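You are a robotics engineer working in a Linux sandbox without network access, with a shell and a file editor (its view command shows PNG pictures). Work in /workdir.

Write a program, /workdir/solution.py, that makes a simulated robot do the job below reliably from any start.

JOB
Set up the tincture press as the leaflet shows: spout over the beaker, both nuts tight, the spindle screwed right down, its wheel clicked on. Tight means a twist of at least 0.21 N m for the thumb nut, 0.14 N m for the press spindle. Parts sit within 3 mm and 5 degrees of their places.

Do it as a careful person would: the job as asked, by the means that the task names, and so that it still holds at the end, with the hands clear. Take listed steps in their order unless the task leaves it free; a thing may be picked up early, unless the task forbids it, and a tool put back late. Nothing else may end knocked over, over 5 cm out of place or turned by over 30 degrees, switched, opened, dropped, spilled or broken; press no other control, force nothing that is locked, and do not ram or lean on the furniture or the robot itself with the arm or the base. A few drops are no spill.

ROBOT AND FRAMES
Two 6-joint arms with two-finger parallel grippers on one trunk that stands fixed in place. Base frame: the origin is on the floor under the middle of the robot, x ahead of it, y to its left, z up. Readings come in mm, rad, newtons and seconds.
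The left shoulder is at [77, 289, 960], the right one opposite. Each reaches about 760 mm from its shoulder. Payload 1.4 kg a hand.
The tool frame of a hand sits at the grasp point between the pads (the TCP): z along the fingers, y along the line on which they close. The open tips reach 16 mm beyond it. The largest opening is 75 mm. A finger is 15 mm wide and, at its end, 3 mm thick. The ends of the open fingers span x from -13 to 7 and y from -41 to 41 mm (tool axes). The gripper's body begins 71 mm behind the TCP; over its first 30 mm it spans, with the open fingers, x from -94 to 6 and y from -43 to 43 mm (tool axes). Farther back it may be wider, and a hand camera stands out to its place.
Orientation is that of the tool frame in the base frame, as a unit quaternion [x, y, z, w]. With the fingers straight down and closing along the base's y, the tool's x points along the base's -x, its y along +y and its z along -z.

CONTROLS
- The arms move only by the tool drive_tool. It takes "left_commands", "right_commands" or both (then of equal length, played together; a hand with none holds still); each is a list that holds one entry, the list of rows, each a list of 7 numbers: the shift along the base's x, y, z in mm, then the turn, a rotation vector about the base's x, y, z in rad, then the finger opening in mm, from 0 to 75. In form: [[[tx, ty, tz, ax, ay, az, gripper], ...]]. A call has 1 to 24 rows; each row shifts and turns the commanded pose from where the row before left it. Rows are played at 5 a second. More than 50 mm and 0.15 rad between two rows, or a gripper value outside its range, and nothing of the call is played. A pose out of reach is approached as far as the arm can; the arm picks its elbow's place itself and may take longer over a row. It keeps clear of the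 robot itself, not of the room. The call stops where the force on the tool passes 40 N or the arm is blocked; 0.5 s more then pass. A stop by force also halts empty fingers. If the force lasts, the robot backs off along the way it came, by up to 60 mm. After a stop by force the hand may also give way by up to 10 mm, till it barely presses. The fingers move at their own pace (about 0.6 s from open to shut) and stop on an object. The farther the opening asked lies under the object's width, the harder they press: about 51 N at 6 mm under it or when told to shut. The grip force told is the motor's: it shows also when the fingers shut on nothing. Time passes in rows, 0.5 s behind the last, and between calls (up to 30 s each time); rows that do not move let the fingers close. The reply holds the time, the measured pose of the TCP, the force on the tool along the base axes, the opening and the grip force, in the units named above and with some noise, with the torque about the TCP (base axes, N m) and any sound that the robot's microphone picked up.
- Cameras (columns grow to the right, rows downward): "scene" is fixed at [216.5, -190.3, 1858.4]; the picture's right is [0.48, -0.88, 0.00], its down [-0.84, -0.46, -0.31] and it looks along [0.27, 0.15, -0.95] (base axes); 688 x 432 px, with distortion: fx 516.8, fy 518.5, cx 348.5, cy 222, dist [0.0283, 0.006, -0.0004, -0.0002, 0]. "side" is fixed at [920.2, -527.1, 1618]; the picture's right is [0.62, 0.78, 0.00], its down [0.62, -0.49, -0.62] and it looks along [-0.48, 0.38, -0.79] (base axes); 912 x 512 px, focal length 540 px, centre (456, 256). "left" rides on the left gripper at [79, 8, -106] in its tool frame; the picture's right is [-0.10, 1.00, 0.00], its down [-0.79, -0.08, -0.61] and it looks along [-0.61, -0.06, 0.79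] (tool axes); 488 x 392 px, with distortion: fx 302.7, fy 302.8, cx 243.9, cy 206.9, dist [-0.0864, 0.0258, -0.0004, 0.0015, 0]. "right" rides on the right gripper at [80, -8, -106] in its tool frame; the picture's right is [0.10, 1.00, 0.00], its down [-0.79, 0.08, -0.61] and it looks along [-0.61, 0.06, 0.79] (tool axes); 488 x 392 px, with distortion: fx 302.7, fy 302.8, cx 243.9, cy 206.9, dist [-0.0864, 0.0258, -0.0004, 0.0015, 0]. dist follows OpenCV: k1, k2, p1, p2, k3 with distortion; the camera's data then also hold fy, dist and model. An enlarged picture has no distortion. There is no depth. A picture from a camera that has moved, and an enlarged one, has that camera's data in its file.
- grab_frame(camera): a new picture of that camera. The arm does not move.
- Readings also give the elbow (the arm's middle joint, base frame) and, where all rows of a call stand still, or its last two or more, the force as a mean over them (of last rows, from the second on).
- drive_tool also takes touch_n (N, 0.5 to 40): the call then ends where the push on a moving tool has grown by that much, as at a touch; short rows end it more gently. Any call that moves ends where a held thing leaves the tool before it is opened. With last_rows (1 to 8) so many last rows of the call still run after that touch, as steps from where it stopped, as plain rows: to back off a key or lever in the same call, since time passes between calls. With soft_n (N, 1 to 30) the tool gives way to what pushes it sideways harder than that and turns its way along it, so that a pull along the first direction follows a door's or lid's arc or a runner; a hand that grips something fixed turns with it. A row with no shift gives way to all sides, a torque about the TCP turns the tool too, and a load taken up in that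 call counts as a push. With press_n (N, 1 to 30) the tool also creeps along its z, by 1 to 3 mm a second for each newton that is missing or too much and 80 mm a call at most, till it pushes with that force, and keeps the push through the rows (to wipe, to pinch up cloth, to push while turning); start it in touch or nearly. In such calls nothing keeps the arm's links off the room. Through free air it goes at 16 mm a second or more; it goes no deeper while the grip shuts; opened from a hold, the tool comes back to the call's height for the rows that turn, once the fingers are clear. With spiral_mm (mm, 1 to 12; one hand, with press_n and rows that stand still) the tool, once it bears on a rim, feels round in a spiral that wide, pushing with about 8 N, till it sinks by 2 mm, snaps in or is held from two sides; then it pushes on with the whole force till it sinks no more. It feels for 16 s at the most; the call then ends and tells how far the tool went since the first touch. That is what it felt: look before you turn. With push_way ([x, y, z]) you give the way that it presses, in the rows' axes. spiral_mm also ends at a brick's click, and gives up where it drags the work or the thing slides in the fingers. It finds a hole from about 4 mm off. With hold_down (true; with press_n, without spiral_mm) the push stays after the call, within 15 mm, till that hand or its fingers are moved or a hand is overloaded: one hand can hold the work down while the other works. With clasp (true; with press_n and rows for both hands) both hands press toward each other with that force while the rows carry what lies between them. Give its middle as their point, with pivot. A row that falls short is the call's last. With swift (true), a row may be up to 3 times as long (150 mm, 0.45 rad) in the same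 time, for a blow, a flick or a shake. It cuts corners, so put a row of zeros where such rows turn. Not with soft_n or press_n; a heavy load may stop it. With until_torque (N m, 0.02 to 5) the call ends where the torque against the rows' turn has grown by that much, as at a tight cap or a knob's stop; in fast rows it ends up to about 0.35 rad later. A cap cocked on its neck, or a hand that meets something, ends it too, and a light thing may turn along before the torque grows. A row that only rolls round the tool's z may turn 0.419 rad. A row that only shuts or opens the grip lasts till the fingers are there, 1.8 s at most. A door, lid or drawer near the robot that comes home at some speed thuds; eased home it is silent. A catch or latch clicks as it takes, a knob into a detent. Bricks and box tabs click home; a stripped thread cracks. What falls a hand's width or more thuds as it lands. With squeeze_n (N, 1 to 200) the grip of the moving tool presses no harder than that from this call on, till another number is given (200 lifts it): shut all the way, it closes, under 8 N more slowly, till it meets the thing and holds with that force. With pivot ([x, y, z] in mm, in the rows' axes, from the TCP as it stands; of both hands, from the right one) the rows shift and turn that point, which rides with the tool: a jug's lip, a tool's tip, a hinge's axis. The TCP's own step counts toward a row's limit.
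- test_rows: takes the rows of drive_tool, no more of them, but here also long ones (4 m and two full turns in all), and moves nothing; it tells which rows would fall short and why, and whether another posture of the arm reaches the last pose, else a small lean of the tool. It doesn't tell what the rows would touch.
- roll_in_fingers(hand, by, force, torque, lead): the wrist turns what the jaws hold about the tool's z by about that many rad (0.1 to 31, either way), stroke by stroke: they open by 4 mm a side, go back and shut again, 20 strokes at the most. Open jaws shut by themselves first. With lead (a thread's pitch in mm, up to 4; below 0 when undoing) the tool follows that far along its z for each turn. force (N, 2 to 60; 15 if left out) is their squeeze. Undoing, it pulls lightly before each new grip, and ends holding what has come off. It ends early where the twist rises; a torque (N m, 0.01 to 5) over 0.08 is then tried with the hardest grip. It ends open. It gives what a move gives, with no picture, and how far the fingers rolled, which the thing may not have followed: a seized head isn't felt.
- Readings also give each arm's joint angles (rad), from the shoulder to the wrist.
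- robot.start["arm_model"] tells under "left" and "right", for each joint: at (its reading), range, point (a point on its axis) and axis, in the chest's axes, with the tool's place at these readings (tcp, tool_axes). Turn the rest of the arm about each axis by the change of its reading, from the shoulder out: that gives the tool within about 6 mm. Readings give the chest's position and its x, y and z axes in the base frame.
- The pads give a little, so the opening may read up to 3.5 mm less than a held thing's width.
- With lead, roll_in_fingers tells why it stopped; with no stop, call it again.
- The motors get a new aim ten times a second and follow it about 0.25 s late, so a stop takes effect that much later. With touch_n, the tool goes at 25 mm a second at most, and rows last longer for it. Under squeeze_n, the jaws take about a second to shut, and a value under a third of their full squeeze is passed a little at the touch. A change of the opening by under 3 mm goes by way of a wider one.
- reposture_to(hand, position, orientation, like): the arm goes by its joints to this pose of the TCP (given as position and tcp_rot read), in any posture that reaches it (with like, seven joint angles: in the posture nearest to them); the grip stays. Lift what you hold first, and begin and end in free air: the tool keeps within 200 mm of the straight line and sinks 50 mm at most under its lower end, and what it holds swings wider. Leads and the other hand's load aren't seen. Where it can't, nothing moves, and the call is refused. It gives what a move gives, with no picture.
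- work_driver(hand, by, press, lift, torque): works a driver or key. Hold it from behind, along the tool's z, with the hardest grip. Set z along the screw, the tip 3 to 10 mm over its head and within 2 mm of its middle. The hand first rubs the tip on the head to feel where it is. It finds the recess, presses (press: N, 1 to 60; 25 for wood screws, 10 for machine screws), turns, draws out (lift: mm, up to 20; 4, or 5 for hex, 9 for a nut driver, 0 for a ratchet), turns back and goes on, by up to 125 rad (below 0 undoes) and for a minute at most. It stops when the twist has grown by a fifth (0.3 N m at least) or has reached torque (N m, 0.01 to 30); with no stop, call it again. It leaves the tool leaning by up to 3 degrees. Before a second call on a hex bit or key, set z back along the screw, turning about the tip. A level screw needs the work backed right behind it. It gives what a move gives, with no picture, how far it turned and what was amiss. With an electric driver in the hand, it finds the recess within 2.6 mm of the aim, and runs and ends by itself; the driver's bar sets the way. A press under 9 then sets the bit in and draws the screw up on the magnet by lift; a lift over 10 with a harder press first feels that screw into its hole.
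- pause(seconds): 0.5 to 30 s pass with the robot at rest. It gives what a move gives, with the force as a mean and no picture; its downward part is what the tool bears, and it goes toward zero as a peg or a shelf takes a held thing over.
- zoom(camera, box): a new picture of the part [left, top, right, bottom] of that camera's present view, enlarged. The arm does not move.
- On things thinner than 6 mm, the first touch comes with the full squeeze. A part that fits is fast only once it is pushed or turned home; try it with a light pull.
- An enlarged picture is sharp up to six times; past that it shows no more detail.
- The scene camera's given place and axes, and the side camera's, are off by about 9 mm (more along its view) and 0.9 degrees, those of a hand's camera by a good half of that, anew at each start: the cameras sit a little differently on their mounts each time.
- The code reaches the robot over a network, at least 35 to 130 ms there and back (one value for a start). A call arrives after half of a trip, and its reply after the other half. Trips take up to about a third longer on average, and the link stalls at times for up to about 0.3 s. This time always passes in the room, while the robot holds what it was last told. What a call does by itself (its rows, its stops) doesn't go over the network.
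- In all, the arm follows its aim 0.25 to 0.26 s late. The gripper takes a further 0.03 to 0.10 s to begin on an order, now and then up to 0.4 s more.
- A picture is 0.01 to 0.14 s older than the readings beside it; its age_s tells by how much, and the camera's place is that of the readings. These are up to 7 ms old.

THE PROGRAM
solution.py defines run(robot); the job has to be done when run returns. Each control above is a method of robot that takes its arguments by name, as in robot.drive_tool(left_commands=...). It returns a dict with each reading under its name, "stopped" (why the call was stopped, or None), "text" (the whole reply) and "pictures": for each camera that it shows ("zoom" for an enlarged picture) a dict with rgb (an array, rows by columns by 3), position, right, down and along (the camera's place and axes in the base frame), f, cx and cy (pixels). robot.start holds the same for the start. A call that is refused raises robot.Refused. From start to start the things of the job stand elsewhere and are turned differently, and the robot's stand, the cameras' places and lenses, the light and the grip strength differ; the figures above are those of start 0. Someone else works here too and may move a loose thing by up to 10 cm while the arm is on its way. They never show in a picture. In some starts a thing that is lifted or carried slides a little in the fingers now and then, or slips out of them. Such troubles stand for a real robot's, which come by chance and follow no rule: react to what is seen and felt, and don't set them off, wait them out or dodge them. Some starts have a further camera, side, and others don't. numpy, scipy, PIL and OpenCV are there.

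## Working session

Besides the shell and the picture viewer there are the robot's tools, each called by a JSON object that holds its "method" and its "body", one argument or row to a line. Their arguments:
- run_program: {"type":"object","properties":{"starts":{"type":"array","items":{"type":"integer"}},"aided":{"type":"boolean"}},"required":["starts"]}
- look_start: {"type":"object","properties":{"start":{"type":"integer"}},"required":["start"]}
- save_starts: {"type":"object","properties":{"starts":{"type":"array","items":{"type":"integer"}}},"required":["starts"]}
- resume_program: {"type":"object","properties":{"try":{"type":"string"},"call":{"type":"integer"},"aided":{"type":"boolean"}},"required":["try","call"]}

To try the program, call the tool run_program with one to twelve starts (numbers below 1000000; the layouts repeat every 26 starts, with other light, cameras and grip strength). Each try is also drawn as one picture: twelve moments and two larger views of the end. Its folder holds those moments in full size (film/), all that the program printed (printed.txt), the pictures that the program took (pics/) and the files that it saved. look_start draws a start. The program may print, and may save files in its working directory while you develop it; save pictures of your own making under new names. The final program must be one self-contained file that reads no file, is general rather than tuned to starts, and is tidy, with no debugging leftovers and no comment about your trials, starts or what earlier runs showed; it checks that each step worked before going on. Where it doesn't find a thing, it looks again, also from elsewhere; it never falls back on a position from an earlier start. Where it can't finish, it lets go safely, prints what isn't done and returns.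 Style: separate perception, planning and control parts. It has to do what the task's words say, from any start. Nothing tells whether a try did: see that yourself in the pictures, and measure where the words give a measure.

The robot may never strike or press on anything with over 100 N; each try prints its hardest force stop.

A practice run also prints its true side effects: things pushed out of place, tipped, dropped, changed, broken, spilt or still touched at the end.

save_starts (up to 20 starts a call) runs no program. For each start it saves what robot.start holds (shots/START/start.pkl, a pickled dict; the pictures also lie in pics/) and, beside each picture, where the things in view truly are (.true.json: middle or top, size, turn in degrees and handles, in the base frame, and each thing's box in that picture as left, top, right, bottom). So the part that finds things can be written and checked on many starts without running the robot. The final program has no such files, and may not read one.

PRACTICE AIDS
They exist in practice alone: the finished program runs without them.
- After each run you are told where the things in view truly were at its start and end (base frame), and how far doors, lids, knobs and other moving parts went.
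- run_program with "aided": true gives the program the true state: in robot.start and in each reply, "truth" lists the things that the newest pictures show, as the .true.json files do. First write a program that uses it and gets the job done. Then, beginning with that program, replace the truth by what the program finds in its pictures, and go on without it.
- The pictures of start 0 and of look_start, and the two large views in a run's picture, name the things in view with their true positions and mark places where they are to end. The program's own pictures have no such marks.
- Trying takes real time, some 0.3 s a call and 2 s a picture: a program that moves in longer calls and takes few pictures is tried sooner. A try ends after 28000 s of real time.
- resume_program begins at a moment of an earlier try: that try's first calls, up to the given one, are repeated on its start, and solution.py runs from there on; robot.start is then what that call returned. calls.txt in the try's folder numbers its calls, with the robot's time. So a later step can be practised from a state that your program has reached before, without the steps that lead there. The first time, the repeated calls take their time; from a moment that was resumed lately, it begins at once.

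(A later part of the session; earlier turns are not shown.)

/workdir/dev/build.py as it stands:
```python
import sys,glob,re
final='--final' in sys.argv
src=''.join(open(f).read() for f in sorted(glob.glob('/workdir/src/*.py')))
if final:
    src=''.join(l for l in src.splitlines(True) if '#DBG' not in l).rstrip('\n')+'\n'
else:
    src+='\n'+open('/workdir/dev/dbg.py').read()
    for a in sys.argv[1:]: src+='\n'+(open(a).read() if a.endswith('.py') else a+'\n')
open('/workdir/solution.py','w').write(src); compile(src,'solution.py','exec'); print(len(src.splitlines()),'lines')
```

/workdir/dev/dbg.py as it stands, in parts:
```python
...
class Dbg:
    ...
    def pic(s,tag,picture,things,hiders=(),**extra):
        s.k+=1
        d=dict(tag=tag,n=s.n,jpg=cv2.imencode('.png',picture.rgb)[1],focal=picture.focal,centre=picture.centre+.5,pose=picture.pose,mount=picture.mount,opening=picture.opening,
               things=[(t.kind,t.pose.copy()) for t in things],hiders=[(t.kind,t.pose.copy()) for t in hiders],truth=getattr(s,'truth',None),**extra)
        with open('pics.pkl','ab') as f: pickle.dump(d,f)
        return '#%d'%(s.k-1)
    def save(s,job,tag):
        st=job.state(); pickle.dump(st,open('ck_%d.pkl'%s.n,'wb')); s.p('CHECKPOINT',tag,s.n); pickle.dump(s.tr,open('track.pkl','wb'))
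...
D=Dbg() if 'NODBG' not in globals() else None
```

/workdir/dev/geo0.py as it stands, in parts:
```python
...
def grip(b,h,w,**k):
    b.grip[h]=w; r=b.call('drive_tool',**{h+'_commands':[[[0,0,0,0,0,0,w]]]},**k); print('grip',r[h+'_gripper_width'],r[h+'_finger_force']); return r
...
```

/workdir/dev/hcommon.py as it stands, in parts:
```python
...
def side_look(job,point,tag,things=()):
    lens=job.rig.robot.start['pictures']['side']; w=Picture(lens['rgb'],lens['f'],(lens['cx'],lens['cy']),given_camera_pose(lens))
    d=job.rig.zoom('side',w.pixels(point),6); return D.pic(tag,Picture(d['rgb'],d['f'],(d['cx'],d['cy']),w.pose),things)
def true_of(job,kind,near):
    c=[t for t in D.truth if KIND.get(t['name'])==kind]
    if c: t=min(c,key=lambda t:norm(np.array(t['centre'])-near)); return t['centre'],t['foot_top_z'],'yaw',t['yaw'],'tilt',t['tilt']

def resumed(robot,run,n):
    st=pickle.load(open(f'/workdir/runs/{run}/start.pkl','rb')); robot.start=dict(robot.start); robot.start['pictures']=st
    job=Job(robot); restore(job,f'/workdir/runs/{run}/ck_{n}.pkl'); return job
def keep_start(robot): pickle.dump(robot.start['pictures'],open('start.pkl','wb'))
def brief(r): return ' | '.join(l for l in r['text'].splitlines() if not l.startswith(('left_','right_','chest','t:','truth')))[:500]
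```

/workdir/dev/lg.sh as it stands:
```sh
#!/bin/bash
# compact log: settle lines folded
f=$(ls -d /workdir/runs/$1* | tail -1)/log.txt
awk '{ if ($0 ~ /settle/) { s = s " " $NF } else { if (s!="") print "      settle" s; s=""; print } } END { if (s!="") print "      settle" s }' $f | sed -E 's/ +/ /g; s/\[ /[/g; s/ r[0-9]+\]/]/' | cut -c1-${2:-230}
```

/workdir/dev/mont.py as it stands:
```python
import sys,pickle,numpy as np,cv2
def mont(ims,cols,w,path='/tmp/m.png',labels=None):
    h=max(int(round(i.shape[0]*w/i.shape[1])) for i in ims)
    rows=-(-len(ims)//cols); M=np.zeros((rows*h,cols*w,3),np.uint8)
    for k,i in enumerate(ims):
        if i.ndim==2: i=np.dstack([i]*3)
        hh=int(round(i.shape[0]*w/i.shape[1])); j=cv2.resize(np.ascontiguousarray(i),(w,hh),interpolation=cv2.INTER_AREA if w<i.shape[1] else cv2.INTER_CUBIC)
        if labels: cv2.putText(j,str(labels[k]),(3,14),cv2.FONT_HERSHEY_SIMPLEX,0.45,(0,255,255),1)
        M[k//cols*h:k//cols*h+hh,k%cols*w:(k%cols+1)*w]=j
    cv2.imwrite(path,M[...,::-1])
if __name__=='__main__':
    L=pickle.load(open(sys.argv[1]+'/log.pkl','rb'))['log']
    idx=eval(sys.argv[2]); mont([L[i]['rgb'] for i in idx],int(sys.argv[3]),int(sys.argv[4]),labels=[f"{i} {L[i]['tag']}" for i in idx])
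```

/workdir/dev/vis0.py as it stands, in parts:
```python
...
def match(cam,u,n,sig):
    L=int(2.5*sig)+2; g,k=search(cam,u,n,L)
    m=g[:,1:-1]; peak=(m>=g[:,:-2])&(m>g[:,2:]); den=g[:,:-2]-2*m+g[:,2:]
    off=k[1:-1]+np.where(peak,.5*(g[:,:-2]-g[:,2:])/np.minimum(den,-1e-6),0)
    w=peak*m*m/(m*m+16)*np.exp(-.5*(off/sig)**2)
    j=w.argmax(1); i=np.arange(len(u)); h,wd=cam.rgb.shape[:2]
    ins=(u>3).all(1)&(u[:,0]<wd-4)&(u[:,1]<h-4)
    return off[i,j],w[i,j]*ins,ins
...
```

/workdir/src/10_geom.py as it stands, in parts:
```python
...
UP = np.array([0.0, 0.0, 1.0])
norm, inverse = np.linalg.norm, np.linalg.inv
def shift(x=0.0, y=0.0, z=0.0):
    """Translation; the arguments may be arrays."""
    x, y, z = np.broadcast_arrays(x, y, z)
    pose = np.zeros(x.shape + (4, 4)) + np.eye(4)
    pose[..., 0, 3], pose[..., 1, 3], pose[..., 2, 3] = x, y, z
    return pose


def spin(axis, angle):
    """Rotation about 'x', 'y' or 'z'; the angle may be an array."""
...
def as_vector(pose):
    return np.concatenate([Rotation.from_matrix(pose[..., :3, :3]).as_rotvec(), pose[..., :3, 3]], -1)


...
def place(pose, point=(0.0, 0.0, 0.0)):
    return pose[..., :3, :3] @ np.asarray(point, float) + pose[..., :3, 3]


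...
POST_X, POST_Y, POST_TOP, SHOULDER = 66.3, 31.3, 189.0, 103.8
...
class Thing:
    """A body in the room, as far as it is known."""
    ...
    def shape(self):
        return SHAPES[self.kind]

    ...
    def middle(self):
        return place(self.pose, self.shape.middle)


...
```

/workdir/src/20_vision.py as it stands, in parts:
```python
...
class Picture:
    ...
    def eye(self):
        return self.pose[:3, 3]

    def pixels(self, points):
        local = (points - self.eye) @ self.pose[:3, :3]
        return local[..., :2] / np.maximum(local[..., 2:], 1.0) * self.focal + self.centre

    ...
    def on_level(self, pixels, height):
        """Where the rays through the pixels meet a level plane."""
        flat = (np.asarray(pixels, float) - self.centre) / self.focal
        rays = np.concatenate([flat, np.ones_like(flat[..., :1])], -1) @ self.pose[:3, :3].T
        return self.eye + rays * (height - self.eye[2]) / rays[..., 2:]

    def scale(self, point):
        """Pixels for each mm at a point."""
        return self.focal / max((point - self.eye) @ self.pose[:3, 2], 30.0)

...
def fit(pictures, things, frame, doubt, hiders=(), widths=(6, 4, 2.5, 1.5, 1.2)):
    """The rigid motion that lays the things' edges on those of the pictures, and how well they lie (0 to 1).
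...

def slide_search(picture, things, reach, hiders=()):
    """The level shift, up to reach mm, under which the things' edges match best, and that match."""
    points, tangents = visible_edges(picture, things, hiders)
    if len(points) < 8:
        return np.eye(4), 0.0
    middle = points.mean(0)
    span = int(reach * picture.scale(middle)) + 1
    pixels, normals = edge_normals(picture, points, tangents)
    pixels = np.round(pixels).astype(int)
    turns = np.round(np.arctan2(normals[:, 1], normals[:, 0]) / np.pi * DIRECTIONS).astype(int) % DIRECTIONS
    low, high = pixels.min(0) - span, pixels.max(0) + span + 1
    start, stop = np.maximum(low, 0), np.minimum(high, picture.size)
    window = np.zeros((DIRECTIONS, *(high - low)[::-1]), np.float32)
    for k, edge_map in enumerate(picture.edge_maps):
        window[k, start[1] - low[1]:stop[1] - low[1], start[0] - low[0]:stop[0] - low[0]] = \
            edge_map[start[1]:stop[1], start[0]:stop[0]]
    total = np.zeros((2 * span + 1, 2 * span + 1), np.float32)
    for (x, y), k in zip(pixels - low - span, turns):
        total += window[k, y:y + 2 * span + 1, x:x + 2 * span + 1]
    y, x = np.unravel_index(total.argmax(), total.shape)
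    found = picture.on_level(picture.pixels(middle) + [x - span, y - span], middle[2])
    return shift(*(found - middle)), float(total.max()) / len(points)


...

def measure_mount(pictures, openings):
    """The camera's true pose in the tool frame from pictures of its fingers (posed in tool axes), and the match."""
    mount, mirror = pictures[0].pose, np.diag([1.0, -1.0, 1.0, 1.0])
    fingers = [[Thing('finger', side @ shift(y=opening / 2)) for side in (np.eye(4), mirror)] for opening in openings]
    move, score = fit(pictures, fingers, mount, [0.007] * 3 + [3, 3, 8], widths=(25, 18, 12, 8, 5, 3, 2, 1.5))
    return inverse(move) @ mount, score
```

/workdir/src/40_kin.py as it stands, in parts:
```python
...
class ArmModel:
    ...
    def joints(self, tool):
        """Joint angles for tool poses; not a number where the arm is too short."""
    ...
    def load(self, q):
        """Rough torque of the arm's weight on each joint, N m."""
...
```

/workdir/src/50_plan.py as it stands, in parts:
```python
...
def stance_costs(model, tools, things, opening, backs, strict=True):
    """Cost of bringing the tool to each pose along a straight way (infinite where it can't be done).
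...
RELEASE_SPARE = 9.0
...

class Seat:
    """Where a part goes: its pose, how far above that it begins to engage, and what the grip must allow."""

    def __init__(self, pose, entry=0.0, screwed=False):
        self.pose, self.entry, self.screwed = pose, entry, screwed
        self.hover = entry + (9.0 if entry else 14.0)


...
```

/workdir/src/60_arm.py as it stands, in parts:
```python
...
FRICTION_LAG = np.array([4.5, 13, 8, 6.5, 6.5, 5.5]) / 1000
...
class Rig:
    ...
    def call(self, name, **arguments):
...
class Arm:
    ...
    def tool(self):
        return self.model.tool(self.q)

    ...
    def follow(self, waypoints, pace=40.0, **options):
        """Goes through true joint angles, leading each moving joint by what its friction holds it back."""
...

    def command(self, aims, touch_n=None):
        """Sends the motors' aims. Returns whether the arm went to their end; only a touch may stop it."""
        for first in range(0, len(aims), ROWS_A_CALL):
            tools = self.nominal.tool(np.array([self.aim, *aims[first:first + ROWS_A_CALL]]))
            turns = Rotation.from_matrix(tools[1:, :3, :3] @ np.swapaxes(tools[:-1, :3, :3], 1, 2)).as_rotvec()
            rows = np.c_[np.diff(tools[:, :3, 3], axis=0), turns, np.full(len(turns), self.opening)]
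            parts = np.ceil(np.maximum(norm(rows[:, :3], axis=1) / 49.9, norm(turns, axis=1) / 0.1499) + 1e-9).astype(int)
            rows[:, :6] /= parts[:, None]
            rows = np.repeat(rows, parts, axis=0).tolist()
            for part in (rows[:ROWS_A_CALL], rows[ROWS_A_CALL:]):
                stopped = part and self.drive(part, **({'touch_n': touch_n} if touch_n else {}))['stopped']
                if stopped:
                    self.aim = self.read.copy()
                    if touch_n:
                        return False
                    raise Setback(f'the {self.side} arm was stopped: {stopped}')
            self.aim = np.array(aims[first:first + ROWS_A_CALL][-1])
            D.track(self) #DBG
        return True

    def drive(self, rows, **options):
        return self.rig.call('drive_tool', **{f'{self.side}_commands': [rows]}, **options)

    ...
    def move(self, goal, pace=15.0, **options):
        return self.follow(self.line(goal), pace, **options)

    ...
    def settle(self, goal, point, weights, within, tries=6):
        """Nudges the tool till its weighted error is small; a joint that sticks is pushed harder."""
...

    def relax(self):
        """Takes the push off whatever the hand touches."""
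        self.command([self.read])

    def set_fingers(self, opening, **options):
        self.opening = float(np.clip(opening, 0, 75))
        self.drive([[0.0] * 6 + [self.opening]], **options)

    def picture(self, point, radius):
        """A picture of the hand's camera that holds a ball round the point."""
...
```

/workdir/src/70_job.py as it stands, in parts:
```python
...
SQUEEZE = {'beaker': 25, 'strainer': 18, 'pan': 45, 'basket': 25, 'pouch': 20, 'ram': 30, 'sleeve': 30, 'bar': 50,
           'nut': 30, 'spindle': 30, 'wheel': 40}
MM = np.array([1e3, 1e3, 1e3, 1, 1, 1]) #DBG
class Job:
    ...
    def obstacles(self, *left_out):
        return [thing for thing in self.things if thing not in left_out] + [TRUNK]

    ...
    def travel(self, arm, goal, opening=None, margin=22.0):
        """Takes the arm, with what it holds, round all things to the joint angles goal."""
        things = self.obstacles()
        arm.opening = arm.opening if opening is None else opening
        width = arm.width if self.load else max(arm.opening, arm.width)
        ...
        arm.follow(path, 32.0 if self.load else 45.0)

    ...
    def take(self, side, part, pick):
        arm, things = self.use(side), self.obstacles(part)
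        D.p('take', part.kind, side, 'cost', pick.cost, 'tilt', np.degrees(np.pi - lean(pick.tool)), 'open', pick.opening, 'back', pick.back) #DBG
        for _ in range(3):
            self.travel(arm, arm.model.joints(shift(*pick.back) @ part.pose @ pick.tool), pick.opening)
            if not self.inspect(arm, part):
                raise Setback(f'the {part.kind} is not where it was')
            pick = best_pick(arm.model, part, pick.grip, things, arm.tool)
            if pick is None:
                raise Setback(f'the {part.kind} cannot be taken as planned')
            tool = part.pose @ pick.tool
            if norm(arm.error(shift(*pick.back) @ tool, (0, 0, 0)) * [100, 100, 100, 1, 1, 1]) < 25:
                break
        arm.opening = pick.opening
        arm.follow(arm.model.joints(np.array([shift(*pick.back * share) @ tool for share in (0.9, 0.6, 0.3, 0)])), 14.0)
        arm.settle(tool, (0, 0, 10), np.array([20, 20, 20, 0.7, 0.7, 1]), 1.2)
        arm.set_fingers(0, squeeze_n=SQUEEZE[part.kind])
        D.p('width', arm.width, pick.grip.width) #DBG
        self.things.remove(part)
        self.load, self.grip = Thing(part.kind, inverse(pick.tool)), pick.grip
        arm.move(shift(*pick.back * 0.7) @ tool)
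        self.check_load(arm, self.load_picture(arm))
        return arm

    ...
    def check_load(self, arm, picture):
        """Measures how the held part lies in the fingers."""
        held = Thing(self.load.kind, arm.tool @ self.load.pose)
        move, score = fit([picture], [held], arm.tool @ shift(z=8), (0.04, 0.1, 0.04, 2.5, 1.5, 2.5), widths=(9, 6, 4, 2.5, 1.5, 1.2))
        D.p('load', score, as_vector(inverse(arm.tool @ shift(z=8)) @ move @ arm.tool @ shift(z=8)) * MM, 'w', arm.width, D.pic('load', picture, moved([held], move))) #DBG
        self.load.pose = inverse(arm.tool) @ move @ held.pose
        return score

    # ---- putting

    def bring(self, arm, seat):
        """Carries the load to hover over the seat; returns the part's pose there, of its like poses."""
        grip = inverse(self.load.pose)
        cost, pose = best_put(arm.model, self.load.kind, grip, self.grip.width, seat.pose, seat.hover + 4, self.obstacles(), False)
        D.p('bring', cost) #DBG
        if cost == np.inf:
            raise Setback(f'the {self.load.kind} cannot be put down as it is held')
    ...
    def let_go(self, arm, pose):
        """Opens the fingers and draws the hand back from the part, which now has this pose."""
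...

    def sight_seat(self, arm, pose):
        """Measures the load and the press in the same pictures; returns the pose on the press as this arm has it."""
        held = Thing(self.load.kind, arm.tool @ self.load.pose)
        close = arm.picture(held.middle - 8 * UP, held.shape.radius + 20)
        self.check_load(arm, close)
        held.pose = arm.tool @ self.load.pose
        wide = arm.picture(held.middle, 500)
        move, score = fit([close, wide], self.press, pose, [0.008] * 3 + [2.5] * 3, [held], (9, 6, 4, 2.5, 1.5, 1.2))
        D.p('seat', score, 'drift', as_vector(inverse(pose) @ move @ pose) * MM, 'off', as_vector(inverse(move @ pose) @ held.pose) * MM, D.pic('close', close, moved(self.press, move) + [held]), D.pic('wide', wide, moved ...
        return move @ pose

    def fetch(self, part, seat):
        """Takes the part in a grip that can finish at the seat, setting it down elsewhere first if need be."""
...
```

```bash
cd /workdir && dev/lg.sh 019_start1 700 | grep -v "CHECKPOINT\|bring\| load "
```

```text
[122 t0] take pouch left cost 6.30 tilt 34.00 open 64 back [-13.4 27.2 45. ]
[125 t223] inspect pouch 0.65 shift [-3.8 5.5 -4.5] at [653.9 266.1 735.5] lean 2.05 #0
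 settle 2.52 3.64 5.94 2.59 3.18 6.29
[133 t234] width 46.50 46
[140 t250] seat 0.55 drift [1.1 -1.1 1.8 0.7 1.2 2. ] off [-58.6 -53.8 -4.5 0.8 -3. 37.7] #3 #4
 settle 2.81 1.47 1.48 0.93 0.64
[147 t258] descent 23 [-16.3 -7. -3.9 1. -0.5 18.8] [0.4 0. 1. ]
[148 t259] descent 0 [-14.9 -3.6 -0.9 0.1 -2.4 -3.3] [0.9 -0.9 1. ]
[152 t262] TRUE ([344.0, 46.0, 842.0], [820.0, 864.0], 'yaw', -124.0, 'tilt', 0) want [338.4 41.2 842. ]
[152 t262] take ram left cost 1.36 tilt 0.00 open 39.60 back [0. 0. 45.]
[155 t270] inspect ram 0.77 shift [-3.3 4.1 -1.1] at [432.8 225.1 746.9] lean 0.40 #7
 settle 1.11
[157 t275] width 21.10 21.60
[162 t280] seat 0.51 drift [-4.4 -2.6 4.3 0.2 -1.4 -0.7] off [13. -10.6 -1.9 -0.3 2.5 23.6] #10 #11
 settle 1.57 0.60
[166 t284] descent -3 [1.7 2.6 -4.6 -0.6 0.6 -0.3] [1. -1.5 4.7]
[170 t288] TRUE ([346.0, 45.0, 881.0], [864.0, 898.0], 'yaw', -170.0, 'tilt', 0) want [338.4 41.2 881. ]
[172 t295] take sleeve right cost 0.71 tilt 15.00 open 37.80 back [0. 0. 45.]
[175 t301] inspect sleeve 0.74 shift [3.9 -2.9 0.4] at [517.1 -311.2 748.4] lean 0.80 #14
 settle 0.77
[177 t306] width 18.60 19.80
[182 t311] seat 0.51 drift [3.5 -0.4 -0. -0. -0.8 -0.6] off [5.8 -1.8 2. 2.1 2.2 96. ] #17 #18
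 settle 0.88 0.50
[186 t315] descent 79.20 [1.7 0.2 0.7 0.4 -0.1 77.2] [4.3 4.9 1.6]
[187 t319] descent -3 [5.3 1.8 -1.7 -0.6 -0. 0.7] [2.8 1.6 6.8]
[191 t322] TRUE ([352.0, -19.0, 873.0], [844.0, 902.0], 'yaw', 126.0, 'tilt', 0) want [345.5 -24.7 872.8]
[191 t322] take sleeve right cost 0.90 tilt 30.00 open 37.80 back [0. 0. 45.]
[193 t326] inspect sleeve 0.79 shift [3.5 -4.7 3.9] at [443.6 -448.8 743.9] lean 0.64 #21
 settle 2.22 0.76
[196 t331] width 18.50 19.80
[201 t338] seat 0.62 drift [-0.2 -5.6 -0.9 0.9 0.2 2. ] off [6.5 -0.1 0.3 0.8 -0.5 94.6] #24 #25
 settle 1.78 2.24 1.83 0.75 1.26 0.83
[210 t348] descent 79.20 [2.6 -3. -0.4 -0.1 -0.6 77.6] [7.1 9.2 2.9]
[211 t351] descent -3 [5.2 -3.1 -4.1 -0.9 0.8 -2. ] [1. 0.5 1.8]
[215 t354] TRUE ([337.0, 112.0, 873.0], [844.0, 902.0], 'yaw', -145.0, 'tilt', 0) want [331.3 107.1 872.8]
[215 t354] take bar right cost 4.05 tilt 15.00 open 48 back [0. 0. 45.]
[217 t358] inspect bar 0.78 shift [2.7 -2.1 -0.3] at [461.6 -121.5 739.7] lean 0.28 #28
 settle 0.29
[219 t362] width 30.00 30
[224 t369] seat 0.52 drift [7.2 -4.7 0.3 0.8 -0.3 -0.9] off [1.4 20.1 -1.2 -2.4 2.6 34.1] #31 #32
 settle 1.15 1.18 1.66 1.57 1.01 1.06
[233 t378] descent 21.20 [3.6 3. 0.4 0.1 1.1 17.5] [6. 5.6 1.3]
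[234 t380] descent -3 [-12. -12.1 0. 0.2 0.9 14.2] [3.9 3.9 10.9]
[238 t383] TRUE ([344.0, 45.0, 926.0], [916.0, 937.0], 'yaw', 97.0, 'tilt', 0) want [338.4 41.2 912.3]
[238 t383] take nut right cost 3.34 tilt 0.00 open 47.60 back [0. 0. 45.]
[240 t386] inspect nut 0.54 shift [5.3 -0.3 0.2] at [260.8 -221.7 748.2] lean 1.46 #35
 settle 2.48 1.55 0.62
[244 t392] width 28.60 29.60
[249 t398] seat 0.58 drift [-7.2 13.1 2.4 1.2 0.7 12.5] off [7.1 -23. -0.8 -0.4 -2.5 8.6] #38 #39
 settle 2.08 1.39 0.98 0.62
[255 t404] descent [1.8 -1.6 2.8 -0. 0.4 2.8] [3.4 3.7 1.5]
[256 t404] TRUE ([350.0, -18.0, 944.0], [934.0, 953.0], 'yaw', -129.0, 'tilt', 3)
[257 t430] STOP roll_in_fingers the arm has no room for the strokes
[257 t430] fingers rolled: 0.052 | strokes: 3 | stopped: the arm has no room for the strokes [-4.6 -7.5 -441.6 1.9 3.7 -9. ] [0.6 0.4 1.5 1.2 1.5 2.1] 29.30
[258 t430] TRUE ([352.0, -19.0, 935.0], [927.0, 943.0], 'yaw', -131.0, 'tilt', 0)
[259 t468] STOP roll_in_fingers the arm has no room for the strokes
[259 t468] fingers rolled: 0.052 | strokes: 3 | stopped: the arm has no room for the strokes [-12. -17. -454.3 5.1 6.8 -22.5] [0.6 0.4 1.6 1.1 1.5 2.1] 30.60
[260 t468] TRUE ([352.0, -19.0, 935.0], [927.0, 943.0], 'yaw', -131.0, 'tilt', 0)
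[261 t497] STOP roll_in_fingers the arm has no room for the strokes
[261 t497] fingers rolled: 0.052 | strokes: 3 | stopped: the arm has no room for the strokes [-11.5 -15. -296.6 7.2 8.2 -32.9] [0.6 0.4 1.6 1.1 1.5 1.9] 32.50
[262 t497] TRUE ([352.0, -19.0, 935.0], [927.0, 943.0], 'yaw', -131.0, 'tilt', 0)
[263 t525] STOP roll_in_fingers the arm has no room for the strokes
[263 t525] fingers rolled: 0.052 | strokes: 3 | stopped: the arm has no room for the strokes [-16.1 -21.9 -476.3 12. 13.2 -43.4] [0.6 0.4 1.7 1. 1.5 2.1] 30.00
[264 t525] TRUE ([352.0, -19.0, 935.0], [927.0, 943.0], 'yaw', -131.0, 'tilt', 0)
```

```bash
cd /workdir && cp runs/018_start1/start.pkl runs/019_start1/ && python3 - <<'E'
p='/workdir/src/50_plan.py'; s=open(p).read()
s=s.replace('''class Seat:''','''def best_stroke(model, tool_in_part, width, goal, rise, things):
    """The longest clockwise turn that the hand can give a part at goal: (pose at its beginning, angle)."""
    step = 2 * np.pi / 48
    poses = goal @ spin('z', -step * np.arange(48))
    free = stance_costs(model, poses @ tool_in_part, things, min(width + RELEASE_SPARE, 75), rise * UP) < 12
    lengths = [np.argmin(np.r_[np.roll(free, -first), False]) for first in range(48)]
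    first, length = int(np.argmax(lengths)), max(lengths) - 1
    spare = max(0, length - 24) // 2
    return poses[(first + spare) % 48], max(0, min(length, 24)) * step


class Seat:''')
open(p,'w').write(s)
p='/workdir/src/60_arm.py'; s=open(p).read()
s=s.replace("def command(self, aims, touch_n=None):","def command(self, aims, **stop):").replace("self.drive(part, **({'touch_n': touch_n} if touch_n else {}))","self.drive(part, **stop)").replace("if touch_n:","if stop:").replace("only a touch may stop it","only the given stop may end it early")
open(p,'w').write(s)
E
cat > dev/h1.py <<'E'
def put(job,kind,xyz,entry,screw=False):
        B=lambda x,y,z: job.base.pose@shift(x,y,z)
        part=[t for t in job.things if t.kind==kind and t not in job.press][0]; seat=Seat(B(*xyz),entry,screw)
        arm=job.fetch(part,seat)
        if screw:
            pose,job.stroke=best_stroke(arm.model,inverse(job.load.pose),job.grip.width,seat.pose,seat.hover+4,job.obstacles()); D.p('stroke',job.stroke)
            job.travel(arm,arm.model.joints(shift(z=seat.hover+4)@pose@inverse(job.load.pose)))
        else: pose=job.bring(arm,seat)
        local=job.sight_seat(arm,pose)
        off=lambda: as_vector(inverse(local)@arm.tool@job.load.pose)*MM
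        W=np.array([25,25,80 if kind=='bar' else 10,1,1,.4]); foot=place(job.load.pose)
        arm.move(shift(z=entry+4)@local@inverse(job.load.pose),6.0)
        arm.settle(shift(z=entry+4)@local@inverse(job.load.pose),foot,W,0.7)
        for z in ([entry-6] if entry>12 else [])+([] if screw else [-3]):
            arm.move(shift(z=z)@local@inverse(job.load.pose),6.0)
            D.p('descent',z,off(),arm.force)
            if off()[5]>z+5 and not screw:
                D.save(job,'stuck')
                r=arm.drive([[0.]*6+[0.]]*2,press_n=6,spiral_mm=4,push_way=[0,0,-1]); D.p('spiral',brief(r),off(),arm.force); arm.aim=arm.read.copy()
        if screw:
            arm.move(shift(z=entry-7)@local@inverse(job.load.pose),6.0); D.p('descent',off(),arm.force,arm.read); side_look(job,place(local)+[0,0,entry+15],'on '+kind)
            D.p('TRUE',true_of(job,kind,place(local))); pickle.dump((arm.side,local,pose,job.stroke),open('local_%d.pkl'%D.n,'wb')); D.save(job,'screw'); return arm,local,off,pose
        part=job.let_go(arm,pose); job.press.append(part); D.p('a-r',(arm.aim-arm.read)*1e3)
        side_look(job,part.middle,'set '+kind); D.p('TRUE',true_of(job,kind,part.middle),'want',part.middle); D.save(job,kind)
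E
cat > dev/h5.py <<'E'
def run(robot):
  try:
    job=resumed(robot,'019_start1',215); keep_start(robot)
    put(job,'bar',(0,POST_Y,161.8),27.2)
    arm,local,off,pose=put(job,'nut',(POST_X,POST_Y,177.6),11.4,True)
    for k in range(4):
        r=job.rig.call('roll_in_fingers',hand=arm.side,by=6.28,lead=2,force=15,torque=.28); D.p(brief(r),off(),arm.read,arm.width,arm.moment)
        side_look(job,place(local)+[0,0,15],'roll'); D.p('TRUE',true_of(job,'nut',place(local)))
        if r['stopped']: break
  except Exception: D.p(traceback.format_exc())
  print(D.n,D.t,time.time()-D.t0,D.tc)
E
python3 dev/build.py dev/hcommon.py dev/h1.py dev/h5.py
```

```text
1427 lines
```

{"method": "resume_program", "body": {
  "try": "019_start1",
  "call": 215,
  "aided": true
}}

```text
start 1: the program ran to its end; ended at 427 s after 37 calls; force stops 0; side effects: press nut0 is still touched; picture: runs/020_start1/film.png
truly, at the start (base frame, mm): press base middle [314.0, 43.0, 834.0], turned -83.0 degrees; porcelain beaker middle [360.0, 198.0, 769.0], turned -25.0 degrees; little strainer middle [293.0, -99.0, 751.0], turned -165.0 degrees; drip pan middle [497.0, 83.0, 751.0], turned -68.0 degrees; punched basket middle [300.0, 411.0, 776.0], turned -38.0 degrees; herb pouch middle [661.0, 271.0, 762.0], turned 147.0 degrees; wooden ram middle [440.0, 228.0, 765.0], turned -147.0 degrees; spacer sleeve middle [525.0, -300.0, 777.0], turned 72.0 degrees; spacer sleeve middle [454.0, -437.0, 769.0], turned 147.0 degrees; cross bar middle [468.0, -112.0, 750.0], turned -2.0 degrees; thumb nut middle [266.0, -217.0, 756.0], turned -41.0 degrees; thumb nut middle [368.0, -283.0, 756.0], turned 99.0 degrees; press spindle middle [547.0, -416.0, 781.0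], turned 165.0 degrees; hand wheel middle [257.0, -351.0, 760.0], turned -80.0 degrees; screw parts board middle [411.0, -290.0, 756.0], turned -91.0 degrees; basket parts board middle [421.0, 321.0, 752.0], turned -90.0 degrees
truly, at the end (base frame, mm): press base middle [314.0, 43.0, 834.0], turned -83.0 degrees; porcelain beaker middle [275.0, 39.0, 775.0], turned -128.0 degrees; little strainer middle [274.0, 36.0, 793.0], turned -158.0 degrees; drip pan middle [332.0, 44.0, 822.0], turned -83.0 degrees; punched basket middle [345.0, 46.0, 848.0], turned -142.0 degrees; herb pouch middle [345.0, 45.0, 842.0], turned -123.0 degrees; wooden ram middle [346.0, 45.0, 881.0], turned -173.0 degrees; spacer sleeve middle [352.0, -20.0, 873.0], turned 125.0 degrees; spacer sleeve middle [337.0, 112.0, 873.0], turned -144.0 degrees; cross bar middle [344.0, 46.0, 912.0], turned 97.0 degrees; thumb nut middle [352.0, -19.0, 935.0], turned -141.0 degrees; thumb nut middle [368.0, -283.0, 756.0], turned 99.0 degrees; press spindle middle [547.0, -416.0, 781.0], turned 165.0 degrees; hand wheel middle [257.0, -351.0, 760.0], turned -80.0 degrees; screw parts board middle [411.0, -290.0, 756.0], turned -91.0 degrees; tincture press leaflet middle [721.0, -8.0, 873.0], turned -87.0 degrees
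252 426.9 242.75684189796448 {'drive_tool': 25, 'zoom': 11, 'roll_in_fingers': 1}
```

```bash
cd /workdir && dev/lg.sh 020_start1 700 | grep -v "bring\| load "
```

```text
[215 t0] take bar right cost 4.05 tilt 15.00 open 48 back [0. 0. 45.]
[217 t357] inspect bar 0.79 shift [2.6 -1.7 -0.5] at [461.5 -121.1 739.5] lean 0.03 #0
 settle 0.87
[219 t361] width 29.80 30
[224 t368] seat 0.53 drift [3.8 -2.9 1.7 0.7 -0.2 0.4] off [0.4 20.1 -2.3 -2.5 2. 33.2] #3 #4
 settle 1.09 1.49 0.38
[228 t373] descent 21.20 [2.7 8.6 1.8 0.1 -0. 16. ] [6.6 7.6 1.9]
[229 t374] descent -3 [-6.6 -0.4 2. 0.4 -0.5 1. ] [5.4 5.2 3.1]
[232 t378] a-r [-1. 13.5 -8.7 6.3 -0.4 0.2]
[233 t378] TRUE ([344.0, 46.0, 913.0], [902.0, 923.0], 'yaw', 97.0, 'tilt', 0) want [338.4 41.2 912.3]
[233 t378] CHECKPOINT bar 233
[233 t378] take nut right cost 3.34 tilt 0.00 open 47.60 back [0. 0. 45.]
[235 t381] inspect nut 0.53 shift [5.5 -0.1 0.4] at [260.9 -221.5 748.4] lean 1.66 #6
 settle 0.86
[237 t385] width 28.30 29.60
[239 t387] stroke 0.13
[242 t393] seat 0.58 drift [-0.4 -1.3 0.8 0.1 0.1 0.5] off [84.3 -40.3 -0.3 -0.1 2.7 19.5] #9 #10
 settle 1.99 2.01 1.72 0.90 0.87 0.66
[249 t401] descent [-19.7 3.8 3.9 0.8 -2.2 13.7] [3.4 0.3 7.6] [0.5 0.3 1.7 1. 1.1 1.7]
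[250 t401] TRUE ([352.0, -19.0, 940.0], [924.0, 955.0], 'yaw', -144.0, 'tilt', 25)
[250 t401] CHECKPOINT screw 250
[251 t427] STOP roll_in_fingers the arm has no room for the strokes
[251 t427] fingers rolled: 0.052 | strokes: 3 | stopped: the arm has no room for the strokes [-41.7 -160.2 -296.8 4.2 3.4 6.2] [0.5 0.3 1.7 1. 1.1 2.1] 30.10 [-0. -0.1 -0. ]
[252 t427] TRUE ([352.0, -19.0, 935.0], [927.0, 943.0], 'yaw', -141.0, 'tilt', 0)
```

```bash
cd /workdir && python3 dev/ld.py 020_start1 "[6,7,9,11,12,3]" 3 480
```

```text
(no output)
```

View /tmp/m.png

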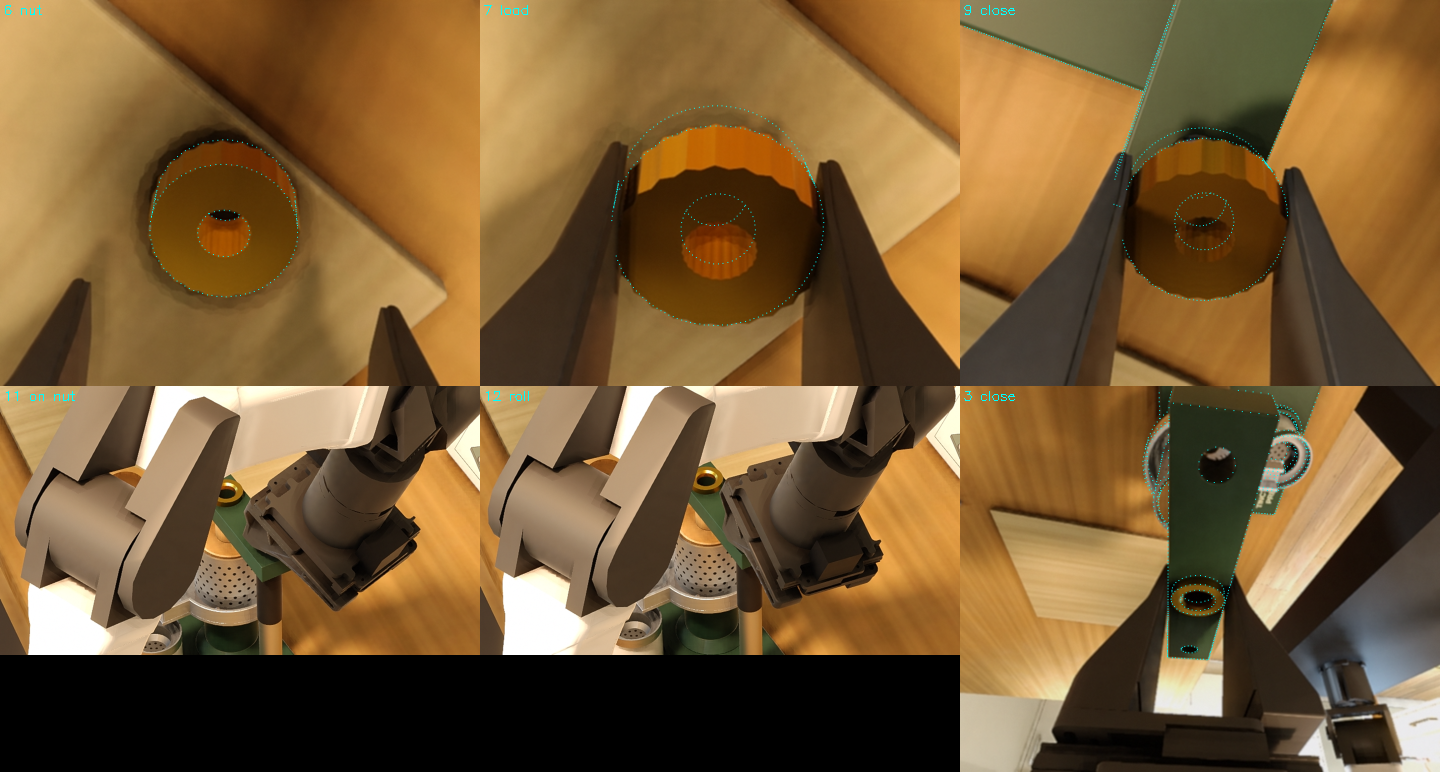

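```bash
cd /workdir && python3 - <<'E'
p='/workdir/src/20_vision.py'; s=open(p).read()
s=s.replace('''def slide_search(picture, things, reach, hiders=()):
    """The level shift, up to reach mm, under which the things' edges match best, and that match."""''','''def slide_search(picture, things, reach, hiders=(), level=True):
    """The shift (level, or across the view), up to reach mm, under which the edges match best, and that match."""''')
s=s.replace('''    found = picture.on_level(picture.pixels(middle) + [x - span, y - span], middle[2])
    return shift(*(found - middle)), float(total.max()) / len(points)
''','''    if level:
        offset = picture.on_level(picture.pixels(middle) + [x - span, y - span], middle[2]) - middle
    else:
        offset = picture.pose[:3, :2] @ [x - span, y - span] / picture.scale(middle)
    return shift(*offset), float(total.max()) / len(points)
''')
s=s.replace('''def measure_mount(''','''def locate_held(picture, part, tool, loose=False):
    """Pose of a part between the fingers, and how well it fits; a loose one may have swung far round the pads."""
    pads = tool @ shift(z=8)
    best = part.pose, 0.0
    for swing in (None, 0.0) + ((-0.2, 0.2, -0.45, 0.45) if loose else ()):
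        guess = pads @ spin('y', swing or 0.0) @ inverse(pads) @ part.pose
        if swing is not None:
            guess = slide_search(picture, [Thing(part.kind, guess)], 7, level=False)[0] @ guess
        move, score = fit([picture], [Thing(part.kind, guess)], pads, (0.03, 0.06, 0.03, 2, 1.5, 2))
        if score > best[1] + 0.01:
            best = move @ guess, score
    return best


def measure_mount(''')
open(p,'w').write(s)
p='/workdir/src/50_plan.py'; s=open(p).read()
s=s.replace("rise * UP) < 12","rise * UP) < np.inf")
open(p,'w').write(s)
p='/workdir/src/60_arm.py'; s=open(p).read()
s=s.replace('''    def relax(self):''','''    def shoulder_step(self, q, point, drop):
        """The step of the shoulder joint alone that lowers a point of the tool by drop."""
        step = np.array([0, 1.0, 0, 0, 0, 0])
        slope = (place(self.model.tool(q), point) - place(self.model.tool(q + 1e-3 * step), point))[2] / 1e-3
        return step * drop / slope

    def sink(self, point, drop):
        """Lowers the tool by the shoulder alone: with the other joints at rest, it strays least."""
        step = self.shoulder_step(self.q, point, drop)
        first = self.read + FRICTION_LAG * np.sign(step) / 2
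        self.command(np.linspace(first, self.read + step + FRICTION_LAG * np.sign(step), 5))

    def relax(self):''')
open(p,'w').write(s)
p='/workdir/src/70_job.py'; s=open(p).read()
a=s.index("        arm.settle(tool, (0, 0, 10)"); b=s.index("    # ---- putting")
s=s[:a]+'''        self.load = Thing(part.kind, inverse(arm.tool) @ part.pose)
        self.check_load(arm, self.load_picture(arm))
        part.pose = arm.tool @ self.load.pose
        tool = part.pose @ pick.tool
        arm.settle(tool, (0, 0, 10), np.array([20, 20, 20, 0.8, 0.8, 0.8]), 1.0)
        held = inverse(arm.tool) @ part.pose
        self.load.pose, self.grip = shift(y=-place(held @ pick.tool)[1]) @ held, pick.grip
        arm.set_fingers(0, squeeze_n=SQUEEZE[part.kind])
        D.p('width', arm.width, pick.grip.width) #DBG
        self.things.remove(part)
        arm.move(shift(*pick.back * 0.7) @ arm.tool)
        self.check_load(arm, self.load_picture(arm))
        return arm

    def load_picture(self, arm):
        return arm.picture(place(arm.tool @ self.load.pose, self.load.shape.middle), max(self.load.shape.radius + 12, 42))

    def check_load(self, arm, picture, loose=False):
        """Measures how the held part lies in the fingers."""
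        pose, score = locate_held(picture, Thing(self.load.kind, arm.tool @ self.load.pose), arm.tool, loose)
        D.p('load', score, as_vector(shift(z=-8) @ inverse(arm.tool) @ pose @ inverse(self.load.pose) @ shift(z=8)) * MM, 'w', arm.width, D.pic('load', picture, [Thing(self.load.kind, pose)])) #DBG
        self.load.pose = inverse(arm.tool) @ pose
        return score

'''+s[b:]
s=s.replace("close = arm.picture(held.middle - 8 * UP, held.shape.radius + 20)","close = arm.picture(held.middle - 8 * UP, max(held.shape.radius + 20, 45))")
s=s.replace("def sight_seat(self, arm, pose):","def sight_seat(self, arm, pose, loose=False):").replace("self.check_load(arm, close)","self.check_load(arm, close, loose)").replace("'nut': 30, 'spindle': 30","'nut': 45, 'spindle': 45")
open(p,'w').write(s)
p='/workdir/dev/h1.py'; s=open(p).read()
a=s.index("        arm.move(shift(z=entry+4)"); b=s.index("        for z in")
s=s[:a]+'''        q=arm.model.joints(shift(z=entry)@local@inverse(job.load.pose)); hover=arm.model.tool(q-arm.shoulder_step(q,foot,4))
        arm.move(hover,6.0); arm.settle(hover,foot,W,0.6); D.p('hover',off())
        arm.sink(foot,9); D.p('sunk',off(),arm.force)
'''+s[b:].replace("([entry-6] if entry>12 else [])+","").replace("arm.move(shift(z=entry-7)@local@inverse(job.load.pose),6.0); D.p('descent',off(),arm.force,arm.read); side_look(job,place(local)+[0,0,entry+15],'on '+kind)","job.sight_seat(arm,pose,True)")
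s+='''
def strokes(job,arm,local,kind,n,lead,until):
    grip=job.grip.tools[0]; top=as_vector(inverse(local)@arm.tool@job.load.pose)[5]; th=np.linspace(0,job.stroke,25)[1:]
    for k in range(n):
        g=inverse(job.load.pose) if k==0 else grip
        ok=arm.follow(arm.model.joints(local@shift(z=top-1-lead*th/6.283)@spin('z',-th)@g),45.,until_torque=until)
        o=as_vector(inverse(local)@arm.tool@inverse(g))
        D.p('stroke',k,ok,o*MM,arm.force,'Mz %.3f'%arm.moment[2],'lag6 %.1f'%((arm.aim-arm.read)[5]*1e3),arm.width,brief(D.last))
        if not ok: return
        arm.set_fingers(job.grip.width+9); top-=lead*job.stroke/6.283
        arm.follow(arm.model.joints(local@shift(z=top)@spin('z',-np.r_[th[::-1][1:],0])@grip),45.)
        held=Thing(kind,local@shift(z=top)); p=arm.picture(held.middle,45); pose,sc=locate_held(p,held,arm.tool); D.pic('regrip',p,[Thing(kind,pose)])
        D.p('  seen',sc,as_vector(inverse(local)@pose)*MM,'top',top,'TRUE',true_of(job,kind,place(local)))
        arm.set_fingers(0,squeeze_n=30)
'''
open(p,'w').write(s)
E
cat > dev/h5.py <<'E'
def run(robot):
  try:
    job=resumed(robot,'020_start1',233); keep_start(robot)
    arm,local,off,pose=put(job,'nut',(POST_X,POST_Y,177.6),11.4,True)
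    strokes(job,arm,local,'nut',16,2,.2); D.save(job,'stopped')
    for k in range(14):
        arm.command([arm.aim+np.eye(6)[5]*.012*arm.model.sign]*2); D.p('creep',arm.read[5]*1e3,(arm.aim-arm.read)[5]*1e3,'Mz %.3f'%arm.moment[2],brief(D.last))
  except Exception: D.p(traceback.format_exc())
  print(D.n,D.t,time.time()-D.t0,D.tc)
E
python3 dev/build.py dev/hcommon.py dev/h1.py dev/h5.py
```

```text
1473 lines
```

{"method": "resume_program", "body": {
  "try": "020_start1",
  "call": 233,
  "aided": true
}}

```text
start 1: the program ran to its end; ended at 717 s after 149 calls; force stops 0; side effects: press bar on the floor; picture: runs/021_start1/film.png
truly, at the start (base frame, mm): press base middle [314.0, 43.0, 834.0], turned -83.0 degrees; porcelain beaker middle [360.0, 198.0, 769.0], turned -25.0 degrees; little strainer middle [293.0, -99.0, 751.0], turned -165.0 degrees; drip pan middle [497.0, 83.0, 751.0], turned -68.0 degrees; punched basket middle [300.0, 411.0, 776.0], turned -38.0 degrees; herb pouch middle [661.0, 271.0, 762.0], turned 147.0 degrees; wooden ram middle [440.0, 228.0, 765.0], turned -147.0 degrees; spacer sleeve middle [525.0, -300.0, 777.0], turned 72.0 degrees; spacer sleeve middle [454.0, -437.0, 769.0], turned 147.0 degrees; cross bar middle [468.0, -112.0, 750.0], turned -2.0 degrees; thumb nut middle [266.0, -217.0, 756.0], turned -41.0 degrees; thumb nut middle [368.0, -283.0, 756.0], turned 99.0 degrees; press spindle middle [547.0, -416.0, 781.0], turned 165.0 degrees; hand wheel middle [257.0, -351.0, 760.0], turned -80.0 degrees; screw parts board middle [411.0, -290.0, 756.0], turned -91.0 degrees; basket parts board middle [421.0, 321.0, 752.0], turned -90.0 degrees
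truly, at the end (base frame, mm): press base middle [314.0, 43.0, 834.0], turned -83.0 degrees; porcelain beaker middle [275.0, 38.0, 775.0], turned -128.0 degrees; little strainer middle [274.0, 36.0, 793.0], turned -158.0 degrees; drip pan middle [332.0, 44.0, 822.0], turned -83.0 degrees; punched basket middle [345.0, 45.0, 848.0], turned -142.0 degrees; wooden ram middle [346.0, 45.0, 881.0], turned -170.0 degrees; spacer sleeve middle [352.0, -19.0, 873.0], turned 125.0 degrees; spacer sleeve middle [337.0, 112.0, 873.0], turned -145.0 degrees; cross bar middle [58.0, 340.0, 10.0], turned 99.0 degrees; thumb nut middle [352.0, -19.0, 926.0], turned 73.0 degrees; thumb nut middle [368.0, -283.0, 756.0], turned 99.0 degrees; press spindle middle [547.0, -416.0, 781.0], turned 165.0 degrees; hand wheel middle [257.0, -351.0, 760.0], turned -80.0 degrees; screw parts board middle [411.0, -290.0, 756.0], turned -91.0 degrees; tincture press leaflet middle [721.0, -8.0, 873.0], turned -87.0 degrees; basket parts board middle [421.0, 321.0, 752.0], turned -90.0 degrees
382 716.8 659.9371094703674 {'drive_tool': 129, 'zoom': 20}
```

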